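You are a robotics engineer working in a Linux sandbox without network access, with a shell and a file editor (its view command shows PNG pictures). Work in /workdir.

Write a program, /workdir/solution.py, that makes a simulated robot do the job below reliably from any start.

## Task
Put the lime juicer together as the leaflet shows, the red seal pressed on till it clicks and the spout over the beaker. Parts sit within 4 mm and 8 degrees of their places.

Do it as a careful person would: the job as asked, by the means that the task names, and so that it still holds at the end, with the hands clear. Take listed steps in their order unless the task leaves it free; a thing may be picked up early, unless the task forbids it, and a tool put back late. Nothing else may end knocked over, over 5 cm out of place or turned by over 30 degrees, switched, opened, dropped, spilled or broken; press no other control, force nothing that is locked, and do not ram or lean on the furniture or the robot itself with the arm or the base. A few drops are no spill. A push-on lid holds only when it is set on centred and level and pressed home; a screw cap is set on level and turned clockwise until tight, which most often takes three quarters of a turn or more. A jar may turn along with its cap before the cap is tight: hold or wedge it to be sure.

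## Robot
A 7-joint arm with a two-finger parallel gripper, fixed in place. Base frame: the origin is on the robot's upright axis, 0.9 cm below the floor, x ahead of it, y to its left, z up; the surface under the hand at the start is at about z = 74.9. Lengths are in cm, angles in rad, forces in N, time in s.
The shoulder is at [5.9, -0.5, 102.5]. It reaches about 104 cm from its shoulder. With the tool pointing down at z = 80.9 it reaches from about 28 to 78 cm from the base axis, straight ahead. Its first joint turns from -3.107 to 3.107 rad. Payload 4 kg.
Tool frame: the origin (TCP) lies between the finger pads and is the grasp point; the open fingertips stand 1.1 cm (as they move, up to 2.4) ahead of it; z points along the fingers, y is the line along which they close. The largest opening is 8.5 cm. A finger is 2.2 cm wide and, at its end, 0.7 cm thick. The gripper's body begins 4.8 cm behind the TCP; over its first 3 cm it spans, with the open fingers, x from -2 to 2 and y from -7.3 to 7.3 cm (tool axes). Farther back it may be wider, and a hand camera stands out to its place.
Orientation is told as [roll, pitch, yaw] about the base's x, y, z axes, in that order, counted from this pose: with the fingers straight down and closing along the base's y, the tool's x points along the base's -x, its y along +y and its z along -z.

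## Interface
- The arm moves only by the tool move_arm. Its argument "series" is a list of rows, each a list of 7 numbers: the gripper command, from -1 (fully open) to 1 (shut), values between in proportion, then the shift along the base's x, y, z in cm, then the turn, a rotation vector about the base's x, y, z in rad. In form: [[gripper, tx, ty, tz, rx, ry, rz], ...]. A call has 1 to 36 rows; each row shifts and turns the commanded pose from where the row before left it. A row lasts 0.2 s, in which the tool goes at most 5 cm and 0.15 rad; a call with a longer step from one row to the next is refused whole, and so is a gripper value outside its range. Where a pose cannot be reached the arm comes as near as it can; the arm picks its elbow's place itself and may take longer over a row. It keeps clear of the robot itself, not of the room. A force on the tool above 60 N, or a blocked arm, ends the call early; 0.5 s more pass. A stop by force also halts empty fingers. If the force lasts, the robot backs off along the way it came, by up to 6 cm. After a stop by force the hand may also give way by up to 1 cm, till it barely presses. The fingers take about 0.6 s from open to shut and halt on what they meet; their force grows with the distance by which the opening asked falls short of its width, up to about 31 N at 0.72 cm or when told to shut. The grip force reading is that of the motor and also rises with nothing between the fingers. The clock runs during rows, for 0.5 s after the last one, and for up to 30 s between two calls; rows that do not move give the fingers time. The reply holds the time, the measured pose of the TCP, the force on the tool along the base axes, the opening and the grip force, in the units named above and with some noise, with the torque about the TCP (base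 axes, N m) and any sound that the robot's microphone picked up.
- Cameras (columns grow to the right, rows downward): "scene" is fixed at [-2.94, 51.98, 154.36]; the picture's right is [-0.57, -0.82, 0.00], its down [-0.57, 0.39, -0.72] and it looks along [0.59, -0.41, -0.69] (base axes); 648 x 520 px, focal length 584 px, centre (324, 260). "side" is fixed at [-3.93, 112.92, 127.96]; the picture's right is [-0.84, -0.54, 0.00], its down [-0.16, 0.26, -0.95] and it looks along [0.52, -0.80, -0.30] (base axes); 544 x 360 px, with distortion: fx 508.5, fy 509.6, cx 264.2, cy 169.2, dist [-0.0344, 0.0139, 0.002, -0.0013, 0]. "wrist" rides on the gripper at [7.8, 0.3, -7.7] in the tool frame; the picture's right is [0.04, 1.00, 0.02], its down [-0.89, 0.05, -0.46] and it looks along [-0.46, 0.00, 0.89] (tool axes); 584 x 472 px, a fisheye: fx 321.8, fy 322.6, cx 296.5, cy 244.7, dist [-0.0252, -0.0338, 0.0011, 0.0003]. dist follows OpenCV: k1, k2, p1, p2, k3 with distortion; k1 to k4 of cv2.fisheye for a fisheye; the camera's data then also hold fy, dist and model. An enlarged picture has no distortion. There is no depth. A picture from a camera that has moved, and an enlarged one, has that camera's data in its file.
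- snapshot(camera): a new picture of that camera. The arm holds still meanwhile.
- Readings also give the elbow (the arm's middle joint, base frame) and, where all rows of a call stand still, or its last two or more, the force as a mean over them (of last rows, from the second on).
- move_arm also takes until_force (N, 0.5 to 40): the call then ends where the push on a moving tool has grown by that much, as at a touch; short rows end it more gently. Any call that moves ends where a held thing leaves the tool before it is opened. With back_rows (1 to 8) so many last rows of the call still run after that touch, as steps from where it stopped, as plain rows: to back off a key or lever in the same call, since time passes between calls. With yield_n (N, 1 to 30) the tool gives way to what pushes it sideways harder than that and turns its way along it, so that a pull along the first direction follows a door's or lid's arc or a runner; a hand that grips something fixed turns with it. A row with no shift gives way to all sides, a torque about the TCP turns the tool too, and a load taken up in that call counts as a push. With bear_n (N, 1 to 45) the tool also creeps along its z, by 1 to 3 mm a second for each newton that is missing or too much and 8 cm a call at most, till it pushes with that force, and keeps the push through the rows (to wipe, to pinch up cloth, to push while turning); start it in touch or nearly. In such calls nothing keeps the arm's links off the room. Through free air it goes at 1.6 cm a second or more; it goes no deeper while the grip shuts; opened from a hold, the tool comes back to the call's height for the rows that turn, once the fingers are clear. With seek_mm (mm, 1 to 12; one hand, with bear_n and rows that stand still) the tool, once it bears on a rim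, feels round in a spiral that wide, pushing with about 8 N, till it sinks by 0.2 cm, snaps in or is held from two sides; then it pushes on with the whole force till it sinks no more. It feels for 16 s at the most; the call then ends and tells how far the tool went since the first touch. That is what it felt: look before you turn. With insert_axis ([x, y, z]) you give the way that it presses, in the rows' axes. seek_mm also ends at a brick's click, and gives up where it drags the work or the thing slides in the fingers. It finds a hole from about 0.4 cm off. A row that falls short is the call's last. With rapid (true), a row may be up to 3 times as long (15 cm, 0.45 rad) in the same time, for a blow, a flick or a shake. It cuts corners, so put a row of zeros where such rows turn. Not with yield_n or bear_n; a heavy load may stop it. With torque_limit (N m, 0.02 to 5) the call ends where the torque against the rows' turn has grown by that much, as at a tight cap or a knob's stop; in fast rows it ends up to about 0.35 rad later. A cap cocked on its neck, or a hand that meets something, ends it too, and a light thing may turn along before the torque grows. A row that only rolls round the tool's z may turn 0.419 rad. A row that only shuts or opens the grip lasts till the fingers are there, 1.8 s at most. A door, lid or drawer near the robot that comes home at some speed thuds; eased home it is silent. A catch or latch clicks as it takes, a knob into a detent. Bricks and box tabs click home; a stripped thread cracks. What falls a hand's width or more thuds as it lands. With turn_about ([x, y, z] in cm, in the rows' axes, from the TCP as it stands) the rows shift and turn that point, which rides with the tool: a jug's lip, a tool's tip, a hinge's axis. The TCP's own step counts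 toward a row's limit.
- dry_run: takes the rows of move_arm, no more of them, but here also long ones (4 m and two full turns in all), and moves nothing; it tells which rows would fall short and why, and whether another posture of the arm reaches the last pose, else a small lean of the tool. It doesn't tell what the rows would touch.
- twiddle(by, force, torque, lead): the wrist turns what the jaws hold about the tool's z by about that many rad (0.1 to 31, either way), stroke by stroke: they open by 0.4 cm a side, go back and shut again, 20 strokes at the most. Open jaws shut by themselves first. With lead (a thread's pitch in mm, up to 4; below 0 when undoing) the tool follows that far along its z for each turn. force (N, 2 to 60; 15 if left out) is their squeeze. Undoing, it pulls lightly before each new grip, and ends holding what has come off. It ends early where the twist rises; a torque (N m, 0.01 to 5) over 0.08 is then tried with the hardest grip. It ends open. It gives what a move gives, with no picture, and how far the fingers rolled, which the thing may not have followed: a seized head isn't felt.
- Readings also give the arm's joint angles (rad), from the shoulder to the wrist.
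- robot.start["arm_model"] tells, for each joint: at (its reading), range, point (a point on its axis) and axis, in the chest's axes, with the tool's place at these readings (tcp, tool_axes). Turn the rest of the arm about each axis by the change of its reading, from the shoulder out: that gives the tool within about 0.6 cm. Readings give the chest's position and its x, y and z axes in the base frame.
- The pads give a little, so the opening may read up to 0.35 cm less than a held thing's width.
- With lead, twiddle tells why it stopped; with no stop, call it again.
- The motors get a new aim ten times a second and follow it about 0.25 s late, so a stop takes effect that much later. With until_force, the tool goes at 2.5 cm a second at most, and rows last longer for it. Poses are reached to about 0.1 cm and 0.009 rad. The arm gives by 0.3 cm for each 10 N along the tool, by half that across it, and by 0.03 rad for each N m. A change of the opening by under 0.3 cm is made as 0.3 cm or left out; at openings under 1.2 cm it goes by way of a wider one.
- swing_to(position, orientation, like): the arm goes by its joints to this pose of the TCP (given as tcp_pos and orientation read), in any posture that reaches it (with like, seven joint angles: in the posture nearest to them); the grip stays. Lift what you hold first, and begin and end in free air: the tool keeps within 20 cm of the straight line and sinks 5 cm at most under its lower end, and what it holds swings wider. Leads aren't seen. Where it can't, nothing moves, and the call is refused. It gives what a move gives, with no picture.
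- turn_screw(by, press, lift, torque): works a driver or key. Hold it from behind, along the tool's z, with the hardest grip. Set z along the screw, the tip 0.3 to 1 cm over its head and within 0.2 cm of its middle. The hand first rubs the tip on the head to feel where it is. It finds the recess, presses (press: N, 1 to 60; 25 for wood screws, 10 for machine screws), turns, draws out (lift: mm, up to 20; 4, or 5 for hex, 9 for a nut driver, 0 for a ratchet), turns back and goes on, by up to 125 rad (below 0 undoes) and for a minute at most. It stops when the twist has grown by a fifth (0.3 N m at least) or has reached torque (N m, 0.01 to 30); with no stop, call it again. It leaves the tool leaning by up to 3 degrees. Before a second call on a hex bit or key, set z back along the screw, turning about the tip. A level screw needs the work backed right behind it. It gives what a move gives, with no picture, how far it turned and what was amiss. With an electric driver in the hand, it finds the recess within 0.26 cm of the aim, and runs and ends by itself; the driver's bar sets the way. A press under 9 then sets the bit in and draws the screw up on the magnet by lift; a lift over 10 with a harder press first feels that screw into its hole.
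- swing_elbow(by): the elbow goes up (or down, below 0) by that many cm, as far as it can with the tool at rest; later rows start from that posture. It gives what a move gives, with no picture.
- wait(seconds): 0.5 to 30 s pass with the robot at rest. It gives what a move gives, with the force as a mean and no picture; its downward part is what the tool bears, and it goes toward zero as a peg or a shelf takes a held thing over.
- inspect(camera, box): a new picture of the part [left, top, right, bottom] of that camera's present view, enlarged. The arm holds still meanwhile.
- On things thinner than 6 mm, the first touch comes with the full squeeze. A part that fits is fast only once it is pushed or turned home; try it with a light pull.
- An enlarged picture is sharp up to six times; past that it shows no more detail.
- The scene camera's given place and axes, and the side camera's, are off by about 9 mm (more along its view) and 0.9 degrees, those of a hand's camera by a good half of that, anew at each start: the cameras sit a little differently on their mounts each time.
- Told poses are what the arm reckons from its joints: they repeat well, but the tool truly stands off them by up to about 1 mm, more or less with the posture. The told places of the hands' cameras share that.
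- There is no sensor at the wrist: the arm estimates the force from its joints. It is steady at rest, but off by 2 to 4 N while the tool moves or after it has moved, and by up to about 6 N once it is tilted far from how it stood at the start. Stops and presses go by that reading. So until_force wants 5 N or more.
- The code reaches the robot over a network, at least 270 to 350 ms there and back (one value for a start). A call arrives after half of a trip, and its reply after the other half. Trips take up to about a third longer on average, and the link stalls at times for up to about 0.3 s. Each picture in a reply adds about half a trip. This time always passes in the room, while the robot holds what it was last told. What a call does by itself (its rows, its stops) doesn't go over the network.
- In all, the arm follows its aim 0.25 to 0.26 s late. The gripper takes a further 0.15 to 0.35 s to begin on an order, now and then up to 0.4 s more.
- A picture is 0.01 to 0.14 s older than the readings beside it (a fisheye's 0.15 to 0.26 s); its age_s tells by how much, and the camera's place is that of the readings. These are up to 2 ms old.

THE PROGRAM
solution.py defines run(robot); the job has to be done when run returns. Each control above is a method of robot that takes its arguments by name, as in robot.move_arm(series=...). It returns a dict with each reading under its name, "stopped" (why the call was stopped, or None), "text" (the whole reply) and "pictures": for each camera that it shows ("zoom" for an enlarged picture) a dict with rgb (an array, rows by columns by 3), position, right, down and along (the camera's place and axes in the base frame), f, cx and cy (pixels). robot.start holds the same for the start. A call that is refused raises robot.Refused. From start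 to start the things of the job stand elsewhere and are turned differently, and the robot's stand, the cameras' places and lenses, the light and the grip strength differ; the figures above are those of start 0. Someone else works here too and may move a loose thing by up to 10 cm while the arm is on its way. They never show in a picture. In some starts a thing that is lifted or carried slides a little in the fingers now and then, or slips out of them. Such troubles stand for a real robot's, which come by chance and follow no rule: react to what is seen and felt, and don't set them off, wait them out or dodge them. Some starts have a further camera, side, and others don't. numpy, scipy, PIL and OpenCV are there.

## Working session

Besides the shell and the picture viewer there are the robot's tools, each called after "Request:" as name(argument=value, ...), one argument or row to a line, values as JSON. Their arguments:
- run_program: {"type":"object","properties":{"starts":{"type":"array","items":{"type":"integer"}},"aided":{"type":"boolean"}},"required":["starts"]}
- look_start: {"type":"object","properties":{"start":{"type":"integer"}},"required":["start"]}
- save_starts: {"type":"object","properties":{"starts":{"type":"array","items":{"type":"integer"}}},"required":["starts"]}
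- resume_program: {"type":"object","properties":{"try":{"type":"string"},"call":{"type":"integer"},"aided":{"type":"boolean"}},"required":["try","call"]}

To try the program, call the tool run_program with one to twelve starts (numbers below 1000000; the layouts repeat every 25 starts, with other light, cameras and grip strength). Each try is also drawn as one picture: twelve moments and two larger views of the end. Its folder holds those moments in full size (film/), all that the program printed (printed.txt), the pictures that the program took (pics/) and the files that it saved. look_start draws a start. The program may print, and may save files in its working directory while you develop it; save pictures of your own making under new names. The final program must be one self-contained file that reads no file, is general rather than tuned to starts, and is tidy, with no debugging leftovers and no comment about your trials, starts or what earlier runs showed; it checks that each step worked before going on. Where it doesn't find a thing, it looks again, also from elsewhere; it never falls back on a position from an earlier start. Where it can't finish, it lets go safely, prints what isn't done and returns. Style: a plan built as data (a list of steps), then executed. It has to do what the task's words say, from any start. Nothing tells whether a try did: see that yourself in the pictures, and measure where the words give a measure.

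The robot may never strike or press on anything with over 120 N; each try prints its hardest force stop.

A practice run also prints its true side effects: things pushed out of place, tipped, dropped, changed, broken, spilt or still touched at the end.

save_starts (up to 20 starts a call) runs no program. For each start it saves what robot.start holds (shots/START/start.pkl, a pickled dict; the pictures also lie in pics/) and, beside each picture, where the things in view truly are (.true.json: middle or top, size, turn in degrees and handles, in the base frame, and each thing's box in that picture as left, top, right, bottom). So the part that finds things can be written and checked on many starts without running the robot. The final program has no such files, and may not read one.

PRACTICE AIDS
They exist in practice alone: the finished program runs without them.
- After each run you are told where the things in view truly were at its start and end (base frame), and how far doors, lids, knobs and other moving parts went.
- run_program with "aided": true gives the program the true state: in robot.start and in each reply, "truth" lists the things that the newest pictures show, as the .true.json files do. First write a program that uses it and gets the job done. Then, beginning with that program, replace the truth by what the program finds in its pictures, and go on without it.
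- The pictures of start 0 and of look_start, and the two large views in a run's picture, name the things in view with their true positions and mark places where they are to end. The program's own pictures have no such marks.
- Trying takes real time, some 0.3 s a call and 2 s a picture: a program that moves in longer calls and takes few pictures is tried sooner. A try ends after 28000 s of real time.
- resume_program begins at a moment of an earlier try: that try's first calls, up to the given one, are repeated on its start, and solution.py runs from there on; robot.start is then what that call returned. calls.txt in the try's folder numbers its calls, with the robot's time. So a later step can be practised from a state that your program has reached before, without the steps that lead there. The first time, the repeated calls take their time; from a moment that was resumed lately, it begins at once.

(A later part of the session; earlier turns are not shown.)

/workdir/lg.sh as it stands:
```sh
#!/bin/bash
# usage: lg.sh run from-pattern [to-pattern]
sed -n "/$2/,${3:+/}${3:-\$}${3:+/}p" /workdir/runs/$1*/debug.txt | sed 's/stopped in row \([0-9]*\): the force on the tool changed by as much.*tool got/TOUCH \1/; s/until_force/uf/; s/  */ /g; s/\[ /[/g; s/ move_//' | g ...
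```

```bash
cd /workdir && ./lg.sh 014 'pick seal' 'carry_out bowl'; ./lg.sh 014 'carry_out bowl' | grep -v '^ #.*q3 [-0-9.]*$'
```

```text
>> pick seal cpu 21
 #56 6 t 131.9 [50.98 15.4 82.02] F [-1.1 -0.6 0.7] w 8.51 0.0 q3 -0.497
FIT seal locate<pick views [20, 21] m 0.80/0.81 n 158 d [0. 0. -0.05] rot [0. 0. -0.] | vs truth [-0.03 0.02 0.02]
 #58 6 t 134.9 [50.98 15.4 82.05] F [-1.5 -0.3 0.7] w 4.51 0.0 q3 -0.497
 #59 3 t 136.3 [50.98 15.43 78.93] F [-1.3 0.7 -0.3] w 4.51 0.0 q3 -0.463
 #60 2 {'uf': 9} t 137.8 [50.98 15.45 77.45] F [-1.5 1.1 0.3] w 4.51 0.1 q3 -0.463
 #61 2 t 139.0 [50.94 15.4 77.23] F [-1.4 1.4 0.2] w 4.51 0.0 q3 -0.461
 #62 6 t 141.4 [50.95 15.4 77.26] F [-1.3 1.4 0.5] w 2.37 2.5 q3 -0.461
 #63 3 t 142.8 [50.97 15.39 78.79] F [-0.8 0.6 -0.6] w 2.37 2.1 q3 -0.476
>> insert seal cpu 21
 #64 18 t 147.2 [57.65 -1.98 96.18] F [-1.9 0.4 0. ] w 2.37 2.2 q3 -0.524
 #65 swing 0 t 149.6 [57.61 -2.01 96.19] F [-0.8 -0.7 -0.4] w 2.37 2.7 q3 -0.005
FIT seal measure_held<insert views [22] m 0.73/0.75 n 65 d [-0.11 -0.02 -0.16] rot [-0.1 1.1 -0. ] | vs truth [-0.18 -0.01 -0.19]
FIT base locate<insert views [23] m 0.79/0.79 n 419 d [-0.03 -0. -0.02] rot [0. 0. -0.1] | vs truth [-0.11 -0.07 0.04] yaw 0.4
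 #68 2 {'uf': 9} t 152.4 [57.69 -1.93 94.49] F [-0.7 -1.1 -0.6] w 2.37 2.1 q3 -0.007
FIT seal measure_held<insert views [24] m 0.74/0.76 n 65 d [-0.03 -0. -0.03] rot [-0. 0.4 -0. ] | vs truth [-0.2 -0.03 -0.19]
FIT base locate<insert views [25] m 0.80/0.80 n 399 d [0.03 0.02 0.02] rot [0. 0. -0.] | vs truth [-0.08 -0.05 0.06] yaw 0.4
 #71 1 {'uf': 9} t 154.7 [57.69 -1.94 94.07] F [-0.8 -0.8 -0.3] w 2.37 3.1 q3 -0.007
 #72 2 t 155.9 [57.69 -1.94 94.05] F [-0.6 -0.9 -0.2] w 2.37 2.0 q3 -0.003
 #73 28 {'uf': 6} t 162.5 [57.65 -1.94 90.16] F [-0.9 -0.6 0.4] w 2.43 6.2 q3 -0.003 TOUCH 28
>> lower -0.010034389874007843
>> release cpu 22
 #74 6 t 164.9 [57.65 -1.94 90.16] F [-0. -0.7 0.2] w 4.48 0.0 q3 -0.003
 #75 5 t 166.7 [57.68 -1.92 93.29] F [-1. -0.4 0. ] w 4.48 0.1 q3 -0.003
>> press seal cpu 22
 #76 6 t 169.3 [57.67 -1.93 93.27] F [-1. -0.5 -0.1] w 1.41 0.1 q3 -0.003
 #77 2 t 170.5 [57.67 -1.98 93.94] F [-1.2 -1.6 0.1] w 1.41 0.0 q3 -0.005
 #78 3 {'uf': 9} t 172.2 [57.67 -2. 91.74] F [-0.6 -0.6 -1. ] w 1.41 0.1 q3 -0.005
 #79 2 t 173.4 [57.69 -1.99 91.76] F [-0.5 -0.7 -0.8] w 1.41 0.2 q3 -0.005
 #80 9 t 176.1 [57.68 -2. 90.85] F [-0.2 -1.3 1.4] w 1.41 0.0 q3 -0.005
 #81 4 t 177.7 [57.71 -1.99 90.84] F [-0.9 -1.2 5. ] w 1.41 0.1 q3 -0.002
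 #82 5 t 179.5 [57.73 -1.96 90.84] F [-1.6 -2.2 9.7] w 1.41 0.3 q3 -0.002
 #83 6 t 181.5 [57.73 -1.98 90.82] F [-2.8 -1.7 17.6] w 1.41 0.0 q3 -0.002
 #84 8 t 183.9 [57.69 -1.97 90.71] F [-6. -2.4 30.1] w 1.41 1.6 q3 -0.007 heard: snap
 #85 9 t 186.5 [57.7 -1.96 90.71] F [-11.5 -2.2 46.5] w 1.44 2.7 q3 -0.005
 #86 10 t 188.8 [57.69 -1.98 90.72] F [-4.1 -0.2 4.1] w 1.41 0.7 q3 -0.005 stops so far: 1, the hardest at 65 N stopped in row 8: the force on the tool passed its limit at 65 N (the readings
 #87 12 t 192.0 [57.69 -1.98 90.72] F [-10.4 0. 26.4] w 1.41 0.5 q3 -0.005 stops so far: 1, the hardest at 65 N
 #88 8 t 194.4 [57.86 -1.94 94.22] F [-0.7 -0.4 -0.8] w 1.41 0.0 q3 0.0 stops so far: 1, the hardest at 65 N
>> check_seat seal cpu 22
 #89 6 t 197.4 [57.86 -1.94 94.21] F [-0.6 -0.5 -0.9] w 8.51 0.0 q3 0.0 stops so far: 1, the hardest at 65 N
 #91 9 t 200.6 [53.68 -1.82 97.08] F [-1. -0.4 -1. ] w 8.51 0.1 q3 -0.012 stops so far: 1, the hardest at 65 N
FIT base locate<check_seat views [28] m 0.84/0.85 n 370 d [-0.02 -0.01 -0.02] rot [0. 0. 0.1] | vs truth [-0.1 -0.06 0.04] yaw 0.5
FIT seal locate<check_seat views [26, 27] m 0.74/0.73 n 144 d [0.04 -0.01 0.01] rot [0.2 0.4 -0. ] | vs truth [-0.05 0.04 -0.07]
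>> carry_out bowl cpu 22
>> carry_out bowl cpu 22
 #94 14 t 205.7 [67.69 23.6 88.68] F [-1.2 -1.4 -0.2] w 8.51 0.1 q3 -0.089 stops so far: 1, the hardest at 65 N
FIT bowl locate<carry_out views [29] m 0.63/0.64 n 334 d [0. -0.05 0. ] rot [0. 0. 0.6] | vs truth [-0.02 -0.01 0.08] yaw -0.1
>> best_grasp cost 1.61 Grip(width=3.7, low=0.75, high=2.6, offset=0.0, cost=0.0, soft=0.0) lean -0.00 pick [0.84 0. 5.6 ] place [0.77 0. 5.6 ]
>> pick bowl cpu 23
 #96 24 t 212.3 [68.14 23.75 85.1 ] F [-0.3 0.7 -1. ] w 8.51 0.0 q3 -0.41 stops so far: 1, the hardest at 65 N
FIT bowl locate<pick views [29, 30] m 0.62/0.58 n 711 d [0.03 0.04 -0.03] rot [0. 0. 0.2] | vs truth [0.01 0.03 0.05] yaw 0.1
 #98 6 t 215.5 [68.17 23.75 85.16] F [-0.8 0.5 -0.3] w 5.63 0.2 q3 -0.41 stops so far: 1, the hardest at 65 N
 #99 3 t 216.9 [68.14 23.78 82.1 ] F [-0.9 -0.9 0.6] w 5.63 0.0 q3 -0.408 stops so far: 1, the hardest at 65 N
 #100 5 {'uf': 9} t 219.3 [68.17 23.82 78.03] F [-1. 1.8 0.2] w 5.63 0.1 q3 -0.398 stops so far: 1, the hardest at 65 N
 #101 2 t 220.5 [68.18 23.82 77.77] F [-1.3 1.6 0.5] w 5.63 0.0 q3 -0.4 stops so far: 1, the hardest at 65 N
 #102 6 t 223.2 [68.17 23.86 77.85] F [-1.2 1.8 0.9] w 3.55 67.7 q3 -0.394 stops so far: 1, the hardest at 65 N
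 #103 2 t 224.4 [68.16 23.86 77.84] F [-1.2 1.2 1.3] w 3.55 67.0 q3 -0.394 stops so far: 1, the hardest at 65 N
 #104 4 t 226.0 [68.17 23.83 79.32] F [-1.1 0.3 -1.2] w 3.55 67.8 q3 -0.398 stops so far: 1, the hardest at 65 N
>> insert bowl cpu 23
 #105 36 t 234.2 [59.05 0.03 97.35] F [-0.7 0.7 -1.4] w 3.55 67.1 q3 0.3 stops so far: 1, the hardest at 65 N
 #106 7 t 236.4 [57.63 -2. 96.76] F [-1.7 -0.8 -1.6] w 3.55 68.0 q3 0.398 stops so far: 1, the hardest at 65 N
FIT bowl measure_held<insert views [31] m 0.71/0.72 n 244 d [-0.02 0.01 -0.09] rot [0. -0.2 -0. ] | vs truth [-0.05 0.07 0. ] yaw -0.4
FIT base locate<insert views [32] m 0.86/0.87 n 155 d [0.01 0.02 0. ] rot [0. 0. -0.] | vs truth [-0.09 -0.04 0.04] yaw 0.4
 #109 5 {'uf': 9} t 240.3 [57.67 -2.03 92.63] F [-2.4 0.4 0.6] w 3.55 67.9 q3 0.391 stops so far: 1, the hardest at 65 N
FIT bowl measure_held<insert views [33] m 0.73/0.74 n 242 d [-0.01 -0. -0. ] rot [-0. 0.2 -0. ] | vs truth [-0.07 0.05 -0.07] yaw 0.2
FIT base locate<insert views [34] m 0.83/0.84 n 152 d [-0.01 -0.01 -0. ] rot [0. 0. -0.] | vs truth [-0.1 -0.04 0.04] yaw 0.4
 #112 1 {'uf': 9} t 242.7 [57.65 -2.03 92.21] F [-1.7 0.4 0.3] w 3.55 67.5 q3 0.389 stops so far: 1, the hardest at 65 N
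 #113 2 t 243.9 [57.65 -2.03 92.17] F [-1.7 0.4 0.3] w 3.55 67.4 q3 0.389 stops so far: 1, the hardest at 65 N
 #114 20 {'uf': 6} t 248.7 [57.65 -2.06 89.43] F [-1.2 0.6 2.2] w 3.55 67.5 q3 0.38 stops so far: 1, the hardest at 65 N
>> lower -0.02213498561985716
>> release cpu 24
 #115 6 t 251.5 [57.65 -2.05 89.43] F [-1.3 0.6 0.4] w 5.68 0.1 q3 0.38 stops so far: 1, the hardest at 65 N
 #116 6 t 253.5 [57.63 -2.07 95.19] F [-2. 0.2 -1.1] w 5.68 0.1 q3 0.4 stops so far: 1, the hardest at 65 N
>> check_seat bowl cpu 24
 #117 6 t 256.3 [57.62 -2.07 95.17] F [-2. 0.2 -1.2] w 8.51 0.1 q3 0.4 stops so far: 1, the hardest at 65 N
 #119 8 t 259.2 [56.4 1.7 97.43] F [-1.8 0.8 -0.1] w 8.51 0.1 q3 0.49 stops so far: 1, the hardest at 65 N
FIT base locate<check_seat views [37] m 0.69/0.70 n 125 d [0.03 0. -0.01] rot [0. 0. 0.] | vs truth [-0.06 -0.04 0.03] yaw 0.5
FIT bowl locate<check_seat views [35, 36] m 0.71/0.67 n 677 d [-0. -0.01 0.01] rot [0.2 -0.5 0.1] | vs truth [-0.05 0.01 -0.05] yaw 0.2
>> carry_out sieve cpu 25
 #122 swing 0 t 263.0 [56.38 1.67 97.44] F [-1. 0.6 -0.9] w 8.51 0.1 q3 0.03 stops so far: 1, the hardest at 65 N
 #123 13 t 266.5 [59.61 -26.76 88.07] F [-0.2 0.4 0. ] w 8.51 0.1 q3 -0.026 stops so far: 1, the hardest at 65 N
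FIT sieve locate<carry_out views [38] m 0.63/0.64 n 283 d [0.02 -0.07 0. ] rot [0. 0. 0.] | vs truth [-0.04 0.08 0.08]
>> best_grasp cost 0.95 Grip(width=0.25, low=2.15, high=3.1, offset=5.43, cost=0.0, soft=0.0) lean -0.00 pick [0.4 4.45 2.2 ] place [0.55 0.26 2.2 ]
>> pick sieve cpu 26
 #125 19 t 272.8 [61.09 -22.27 84.09] F [-0.2 0.2 0.2] w 8.51 0.0 q3 -0.34 stops so far: 1, the hardest at 65 N
FIT sieve locate<pick views [38, 39] m 0.61/0.61 n 551 d [0.01 0. 0. ] rot [0. 0. -0.] | vs truth [-0.03 0.08 0.08]
 #127 6 t 276.3 [61.1 -22.27 84.12] F [-0.4 0.4 0.6] w 2.16 0.1 q3 -0.34 stops so far: 1, the hardest at 65 N
 #128 3 t 277.7 [61.14 -22.3 81.12] F [-0.5 0.2 0. ] w 2.16 0.1 q3 -0.328 stops so far: 1, the hardest at 65 N
 #129 2 {'uf': 9} t 279.2 [61.14 -22.28 79.43] F [-1.6 0. -0.7] w 2.16 0.0 q3 -0.319 stops so far: 1, the hardest at 65 N
 #130 2 t 280.6 [61.11 -22.22 79.23] F [-2.8 0.1 -0.8] w 2.16 0.1 q3 -0.318 stops so far: 1, the hardest at 65 N
 #131 6 t 283.0 [61.12 -22.24 79.28] F [-2.5 -0.4 -1. ] w 0.4 63.7 q3 -0.319 stops so far: 1, the hardest at 65 N
 #132 2 t 284.3 [61.12 -22.24 79.28] F [-2.6 -0.4 -0.9] w 0.4 63.7 q3 -0.319 stops so far: 1, the hardest at 65 N
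 #133 4 t 285.9 [61.16 -22.27 80.83] F [-2.3 0.6 -2. ] w 0.4 63.7 q3 -0.323 stops so far: 1, the hardest at 65 N
>> insert sieve cpu 27
 #134 20 t 290.8 [57.5 3.26 98.18] F [-0.7 -0.4 -0.5] w 0.35 63.0 q3 -0.487 stops so far: 1, the hardest at 65 N
 #135 swing 0 t 293.0 [57.52 3.25 98.2 ] F [-0.6 0. -0.5] w 0.35 63.4 q3 -0.005 stops so far: 1, the hardest at 65 N
FIT sieve measure_held<insert views [40] m 0.59/0.60 n 204 d [0.05 0.1 -0.12] rot [0.1 0.7 0. ] | vs truth [-0.02 0.02 -0.02]
FIT base locate<insert views [41] m 0.72/0.73 n 201 d [-0.02 0. -0. ] rot [0. 0. -0.] | vs truth [-0.08 -0.04 0.03] yaw 0.5
 #138 3 {'uf': 9} t 296.1 [57.4 3.23 95.89] F [-0.8 -0.2 -0.2] w 0.35 63.0 q3 -0.007 stops so far: 1, the hardest at 65 N
FIT sieve measure_held<insert views [42] m 0.61/0.62 n 209 d [0.01 0.01 0.02] rot [-0.1 -0.2 0. ] | vs truth [-0.05 -0.04 0.05]
FIT base locate<insert views [43] m 0.72/0.73 n 198 d [-0. -0.02 -0. ] rot [0. 0. 0.] | vs truth [-0.09 -0.06 0.02] yaw 0.5
 #141 1 {'uf': 9} t 298.5 [57.32 3.15 95.43] F [-0.8 0.7 -0.2] w 0.35 63.1 q3 -0.007 stops so far: 1, the hardest at 65 N
 #142 2 t 299.7 [57.34 3.17 95.48] F [-1. 0.8 -0.5] w 0.35 62.3 q3 -0.007 stops so far: 1, the hardest at 65 N
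 #143 17 {'uf': 6} t 303.9 [57.4 3.13 93.41] F [-1.8 -0.2 3.6] w 0.35 63.2 q3 -0.007 stops so far: 1, the hardest at 65 N
>> lower 0.16697601470491463
>> release cpu 28
 #144 6 t 306.7 [57.39 3.13 93.4 ] F [-1.4 -0.5 -0.2] w 2.21 0.0 q3 -0.007 stops so far: 1, the hardest at 65 N
 #145 5 t 308.6 [57.39 3.13 96.79] F [-1.2 0.2 -0.6] w 2.21 0.0 q3 -0.007 stops so far: 1, the hardest at 65 N
>> check_seat sieve cpu 28
 #146 6 t 311.4 [57.38 3.12 96.76] F [-1.1 0.2 -0.9] w 8.51 0.0 q3 -0.007 stops so far: 1, the hardest at 65 N
 #148 7 t 314.1 [53.78 -1.81 99.49] F [-2.1 -0.4 -1.6] w 8.51 0.1 q3 0.007 stops so far: 1, the hardest at 65 N
FIT base locate<check_seat views [46] m 0.76/0.77 n 131 d [-0.01 0.03 0. ] rot [0. 0. -0.1] | vs truth [-0.09 -0.03 0.03] yaw 0.4
FIT sieve locate<check_seat views [44, 45] m 0.58/0.54 n 546 d [0.04 0.05 -0.14] rot [1.3 0.5 -0. ] | vs truth [-0.11 0.03 -0.12]
>> carry_out coupling cpu 28
 #151 11 t 318.8 [71.88 -1.39 88.09] F [-0.9 -0.4 -1.5] w 8.51 0.0 q3 0.016 stops so far: 1, the hardest at 65 N
FIT coupling locate<carry_out views [47] m 0.89/0.90 n 121 d [-0.01 -0.03 0. ] rot [0. 0. -1.7] | vs truth [-0.05 0.02 0.08] yaw 0.1
>> best_grasp cost 0.99 Grip(width=2.0, low=1.3, high=3.0, offset=0.0, cost=0.0, soft=0.0) lean -0.00 pick [0.42 4.19 3.9 ] place [0.56 0. 3.9 ]
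>> pick coupling cpu 29
 #153 7 t 321.7 [72.38 -1.35 84.2 ] F [-0.5 -0.2 0.2] w 8.51 0.0 q3 0.138 stops so far: 1, the hardest at 65 N
FIT coupling locate<pick views [47, 48] m 0.86/0.86 n 219 d [-0.01 -0. -0.06] rot [0. 0. -0.2] | vs truth [-0.06 0.02 0.02] yaw -0.1
 #155 6 t 325.0 [72.38 -1.33 84.23] F [-0.5 -0.1 -0. ] w 3.87 0.0 q3 0.138 stops so far: 1, the hardest at 65 N
 #156 3 t 326.4 [72.35 -1.36 81.18] F [-1.2 0.3 0.2] w 3.87 0.1 q3 0.136 stops so far: 1, the hardest at 65 N
 #157 3 {'uf': 9} t 328.2 [72.32 -1.39 78.52] F [-0.8 1. 0.1] w 3.87 0.0 q3 0.134 stops so far: 1, the hardest at 65 N
 #158 2 t 329.4 [72.36 -1.4 78.3 ] F [-1.3 0.9 0.3] w 3.87 0.2 q3 0.134 stops so far: 1, the hardest at 65 N
 #159 2 t 330.6 [72.36 -1.4 78.47] F [-1.3 0.6 0.2] w 3.87 0.1 q3 0.134 stops so far: 1, the hardest at 65 N
 #160 6 t 333.0 [72.36 -1.4 78.46] F [-1.3 0.7 0.3] w 1.92 67.6 q3 0.134 stops so far: 1, the hardest at 65 N
 #161 2 t 334.2 [72.36 -1.4 78.46] F [-1.3 0.7 0.3] w 1.92 67.5 q3 0.134 stops so far: 1, the hardest at 65 N
 #162 4 t 335.8 [72.35 -1.4 79.95] F [-1.1 1. -0.2] w 1.92 68.2 q3 0.134 stops so far: 1, the hardest at 65 N
>> insert coupling cpu 29
 #163 17 t 340.2 [57.69 -1.98 98.54] F [-1.6 0. -0.7] w 1.92 67.6 q3 0.082 stops so far: 1, the hardest at 65 N
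FIT coupling measure_held<insert views [49] m 0.84/0.86 n 37 d [-0. -0.01 0.02] rot [0.1 0.4 0.1] | vs truth [-0.07 0.03 0.04] yaw -0.4
FIT base locate<insert views [50] m 0.71/0.72 n 302 d [-0.01 -0.01 0.01] rot [0. 0. 0.] | vs truth [-0.11 -0.04 0.03] yaw 0.4
 #166 4 {'uf': 9} t 343.5 [57.64 -1.97 95.45] F [-0.1 0.3 -0.5] w 1.92 68.2 q3 0.08 stops so far: 1, the hardest at 65 N
FIT coupling measure_held<insert views [51] m 0.80/0.82 n 37 d [0.01 -0. 0.02] rot [-0. 0.1 0. ] | vs truth [-0.02 0. 0.1 ] yaw -0.3
FIT base locate<insert views [52] m 0.73/0.74 n 281 d [0.02 -0.03 0. ] rot [0. 0. 0.] | vs truth [-0.09 -0.07 0.04] yaw 0.4
 #169 1 {'uf': 9} t 345.9 [57.71 -1.96 94.99] F [-0.3 -0.3 0.1] w 1.92 67.9 q3 0.08 stops so far: 1, the hardest at 65 N
 #170 2 t 347.1 [57.7 -1.96 95.03] F [-0.1 -0.2 0.1] w 1.92 67.9 q3 0.08 stops so far: 1, the hardest at 65 N
 #171 22 {'uf': 6} t 352.3 [57.65 -1.97 92.08] F [-1.4 -0.7 3.2] w 1.92 67.5 q3 0.082 stops so far: 1, the hardest at 65 N
>> lower 0.09048408893453086
>> release cpu 30
 #172 6 t 354.7 [57.61 -2. 91.89] F [-0.9 -0.9 -0.2] w 3.92 0.0 q3 0.082 stops so far: 1, the hardest at 65 N
 #173 6 t 356.7 [57.57 -2.04 96.42] F [-1.7 -0.3 -1.1] w 3.92 0.0 q3 0.086 stops so far: 1, the hardest at 65 N
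>> check_seat coupling cpu 30
 #174 6 t 359.6 [57.57 -2.04 96.4 ] F [-1.6 -0.4 -1.3] w 8.51 0.0 q3 0.086 stops so far: 1, the hardest at 65 N
 #176 7 t 362.3 [53.73 -1.79 99.04] F [-1.3 -0.5 -0.8] w 8.51 0.2 q3 0.024 stops so far: 1, the hardest at 65 N
FIT base locate<check_seat views [55] m 0.75/0.76 n 99 d [-0.02 0.02 0. ] rot [0. 0. -0.1] | vs truth [-0.11 -0.04 0.04] yaw 0.4
FIT coupling locate<check_seat views [53, 54] m 0.82/0.81 n 200 d [-0.04 0. -0.08] rot [0.2 0.2 0.1] | vs truth [-0.07 0.02 -0. ] yaw 0.3
>> carry_out cone cpu 30
 #179 10 t 366.6 [39.81 -0.65 88.73] F [-1.8 -0. -1.5] w 8.51 0.1 q3 0.012 stops so far: 1, the hardest at 65 N
FIT cone locate<carry_out views [56] m 0.52/0.54 n 143 d [0.01 -0.05 0. ] rot [0. 0. 0.1] | vs truth [-0.05 0. 0.08] yaw -0.0
>> best_grasp cost 1.56 Grip(width=5.6, low=0.15, high=1.1, offset=0.0, cost=0.0, soft=0.0) lean -0.08 pick [0.44 5.24 7.4 ] place [1.02 5.76 6.1 ]
>> pick cone cpu 31
 #181 8 t 370.2 [40.48 -0.64 85.07] F [-0.4 -0.6 0.3] w 8.51 0.0 q3 -0.103 stops so far: 1, the hardest at 65 N
FIT cone locate<pick views [56, 57] m 0.55/0.53 n 300 d [0. -0. -0.01] rot [0. 0. 0.] | vs truth [-0.05 -0. 0.07] yaw 0.0
 #183 6 t 373.3 [40.48 -0.65 85.09] F [-0.3 -0.5 0.4] w 7.44 0.1 q3 -0.103 stops so far: 1, the hardest at 65 N
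 #184 3 t 374.7 [40.41 -0.55 82.09] F [-0.1 -0.2 0.3] w 7.44 0.1 q3 -0.091 stops so far: 1, the hardest at 65 N
 #185 2 t 375.9 [40.48 -0.67 82.11] F [-0.2 -0.3 0. ] w 7.44 0.0 q3 -0.098 stops so far: 1, the hardest at 65 N
 #186 5 {'uf': 9} t 378.7 [40.39 -0.68 77.2 ] F [-0.2 0.2 -0.2] w 7.44 0.0 q3 -0.068 stops so far: 1, the hardest at 65 N
 #187 2 t 379.9 [40.43 -0.7 77.02] F [-0.8 -0.1 -0.5] w 7.44 0.1 q3 -0.066 stops so far: 1, the hardest at 65 N
 #188 6 t 382.5 [40.46 -0.66 77.06] F [-0.7 -0.2 -0.5] w 5.41 67.3 q3 -0.059 stops so far: 1, the hardest at 65 N
 #189 2 t 383.7 [40.46 -0.66 77.06] F [-0.6 -0.2 -0.6] w 5.41 67.8 q3 -0.059 stops so far: 1, the hardest at 65 N
 #190 4 t 385.3 [40.44 -0.63 78.58] F [-1.1 1.1 -1.9] w 5.41 66.6 q3 -0.072 stops so far: 1, the hardest at 65 N
>> insert cone cpu 31
 #191 23 t 390.8 [57.71 -2.07 97.1 ] F [-1. 0.9 -1.7] w 5.31 62.3 q3 0.152 stops so far: 1, the hardest at 65 N
FIT cone measure_held<insert views [58] m 0.70/0.71 n 82 d [0. -0.06 -0. ] rot [-0.4 -0.7 -9.8] | vs truth [-0.06 -0.03 0.04] yaw 0.7
FIT base locate<insert views [59] m 0.68/0.69 n 296 d [0.01 0. 0.02] rot [0. 0. 0.1] | vs truth [-0.1 -0.04 0.06] yaw 0.4
 #194 3 {'uf': 9} t 393.9 [57.8 -1.98 94.73] F [-0.7 -0.8 0.6] w 5.31 62.4 q3 0.11 stops so far: 1, the hardest at 65 N
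FIT cone measure_held<insert views [60] m 0.72/0.73 n 84 d [-0. 0. 0.01] rot [0.1 0.4 -0.4] | vs truth [-0.12 -0.04 -0.01] yaw 0.2
FIT base locate<insert views [61] m 0.69/0.70 n 282 d [0.01 -0.02 -0.01] rot [0. 0. 0.2] | vs truth [-0.09 -0.06 0.06] yaw 0.6
 #197 1 {'uf': 9} t 396.3 [57.73 -2.04 94.22] F [-0.2 -0.7 -0.2] w 5.31 62.3 q3 0.108 stops so far: 1, the hardest at 65 N
 #198 2 t 397.5 [57.73 -2.04 94.25] F [-0.2 -0.8 0. ] w 5.31 62.6 q3 0.108 stops so far: 1, the hardest at 65 N
 #199 21 {'uf': 6} t 400.1 [57.74 -2.01 93.46] F [-0.7 0.1 1.4] w 5.31 62.0 q3 0.108 stops so far: 1, the hardest at 65 N TOUCH 9
>> lower 2.0145182632663534
 #200 3 t 401.5 [57.78 -2.04 94.42] F [-1.5 0.3 0.4] w 5.31 62.0 q3 0.11 stops so far: 1, the hardest at 65 N
 #201 6 t 403.5 [57.79 -2.01 94.2 ] F [0.9 -0.2 -1.4] w 5.31 61.9 q3 -0.003 stops so far: 1, the hardest at 65 N
 #202 21 {'uf': 6} t 408.7 [57.76 -1.97 91.74] F [-0.6 0. -0.2] w 5.31 61.9 q3 -0.003 stops so far: 1, the hardest at 65 N TOUCH 21
>> lower 0.29360812801846237
>> release cpu 32
 #203 6 t 410.9 [57.77 -1.97 91.74] F [-0.3 -0. -0.7] w 6.16 0.0 q3 -0.003 stops so far: 1, the hardest at 65 N
 #204 7 t 413.1 [57.75 -1.96 98.73] F [-1.3 0.8 -1.6] w 6.16 0.1 q3 -0.002 stops so far: 1, the hardest at 65 N
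>> check_seat cone cpu 32
 #205 6 t 415.5 [57.75 -1.97 98.71] F [-1.2 0.8 -1.8] w 8.51 0.1 q3 -0.002 stops so far: 1, the hardest at 65 N
 #207 7 t 418.3 [53.84 -1.81 100.79] F [-0.1 0.8 -1.5] w 8.51 0.0 q3 -0.028 stops so far: 1, the hardest at 65 N
FIT base locate<check_seat views [64] m 0.87/0.88 n 59 d [0.02 0. 0. ] rot [0. 0. -0.4] | vs truth [-0.06 -0.06 0.06] yaw 0.2
FIT cone locate<check_seat views [62, 63] m 0.51/0.45 n 271 d [0.03 -0.01 0. ] rot [-0.2 0.1 -0.7] | vs truth [0. 0.01 -0.04] yaw -0.1
>> carry_out guard cpu 33
 #210 12 t 423.1 [39.08 -17.59 88.99] F [-1.1 -0.2 -0.4] w 8.51 0.0 q3 0.171 stops so far: 1, the hardest at 65 N
FIT guard locate<carry_out views [65] m 0.66/0.67 n 216 d [-0.02 -0.03 0. ] rot [0. 0. 0.] | vs truth [0. 0.03 0.08]
>> best_grasp cost 0.80 Grip(width=0.3, low=2.8, high=4.9, offset=5.85, cost=0.0, soft=0.0) lean -0.00 pick [0.4 4.45 2.3 ] place [0.4 0.26 2.3 ]
>> pick guard cpu 34
 #212 14 t 427.8 [41. -12.46 85.82] F [0. 0.2 -0.7] w 8.51 0.1 q3 0.115 stops so far: 1, the hardest at 65 N
FIT guard locate<pick views [65, 66] m 0.67/0.64 n 473 d [-0. 0. -0.05] rot [0. 0. -0.] | vs truth [0. 0.03 0.02]
 #214 6 t 431.0 [40.97 -12.45 85.82] F [-0.2 0.1 -0.1] w 2.27 0.0 q3 0.113 stops so far: 1, the hardest at 65 N
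 #215 3 t 432.4 [40.97 -12.52 82.76] F [-1.1 -1.3 0.3] w 2.27 0.1 q3 0.103 stops so far: 1, the hardest at 65 N
 #216 3 {'uf': 9} t 434.3 [40.99 -12.45 80. ] F [-1. -0.7 -0.9] w 2.27 0.1 q3 0.093 stops so far: 1, the hardest at 65 N
 #217 2 t 435.6 [41.01 -12.44 79.83] F [-1.3 -1. -0.9] w 2.27 0.2 q3 0.093 stops so far: 1, the hardest at 65 N
 #218 6 t 437.9 [41.01 -12.44 79.84] F [-1.2 -0.8 -1. ] w 0.0 53.6 q3 0.093 stops so far: 1, the hardest at 65 N
!! TROUBLE the fingers missed the guard
Traceback (most recent call last):
<run_path>.Trouble: the fingers missed the guard

END cpu 34
T {'name': 'juicer base', 'centre': [56.9, -5.3, 82.7], 'size': [20.1, 13.1, 16.0], 'yaw': -104.0, 'tilt': 0, 'foot_top_z': [74.7, 90.7]}
T {'name': 'juice beaker', 'centre': [55.4, -11.5, 79.8], 'size': [5.4, 5.4, 8.2], 'yaw': -120.0, 'tilt': 0, 'foot_top_z': [75.7, 83.9]}
T {'name': 'juice bowl', 'centre': [57.3, -3.6, 88.3], 'size': [14.9, 11.6, 4.1], 'yaw': -104.0, 'tilt': 0, 'foot_top_z': [86.3, 90.4]}
T {'name': 'pulp sieve', 'centre': [57.8, -2.0, 90.3], 'size': [11.6, 11.6, 3.0], 'yaw': 161.0, 'tilt': 0, 'foot_top_z': [88.8, 91.8]}
T {'name': 'drive coupling', 'centre': [57.7, -2.0, 89.9], 'size': [1.9, 2.2, 3.1], 'yaw': 136.0, 'tilt': 0, 'foot_top_z': [88.3, 91.4]}
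T {'name': 'reamer cone', 'centre': [57.7, -2.0, 91.7], 'size': [5.4, 5.4, 4.3], 'yaw': -164.0, 'tilt': 0, 'foot_top_z': [89.5, 93.8]}
T {'name': 'splash guard', 'centre': [41.1, -27.5, 77.1], 'size': [11.6, 11.6, 4.8], 'yaw': 28.0, 'tilt': 0, 'foot_top_z': [74.7, 79.6]}
T {'name': 'juicer lid', 'centre': [44.4, 30.6, 76.4], 'size': [11.8, 11.8, 3.4], 'yaw': 157.0, 'tilt': 0, 'foot_top_z': [74.7, 78.1]}
T {'name': 'shaft seal', 'centre': [57.7, -2.0, 87.9], 'size': [2.5, 2.5, 0.9], 'yaw': 48.0, 'tilt': 0, 'foot_top_z': [87.5, 88.3]}
T {'name': 'leaflet', 'centre': [93.7, 25.0, 88.7], 'size': [44.4, 20.4, 28.0], 'yaw': -94.0, 'tilt': 0, 'foot_top_z': [74.7, 102.8]}
```

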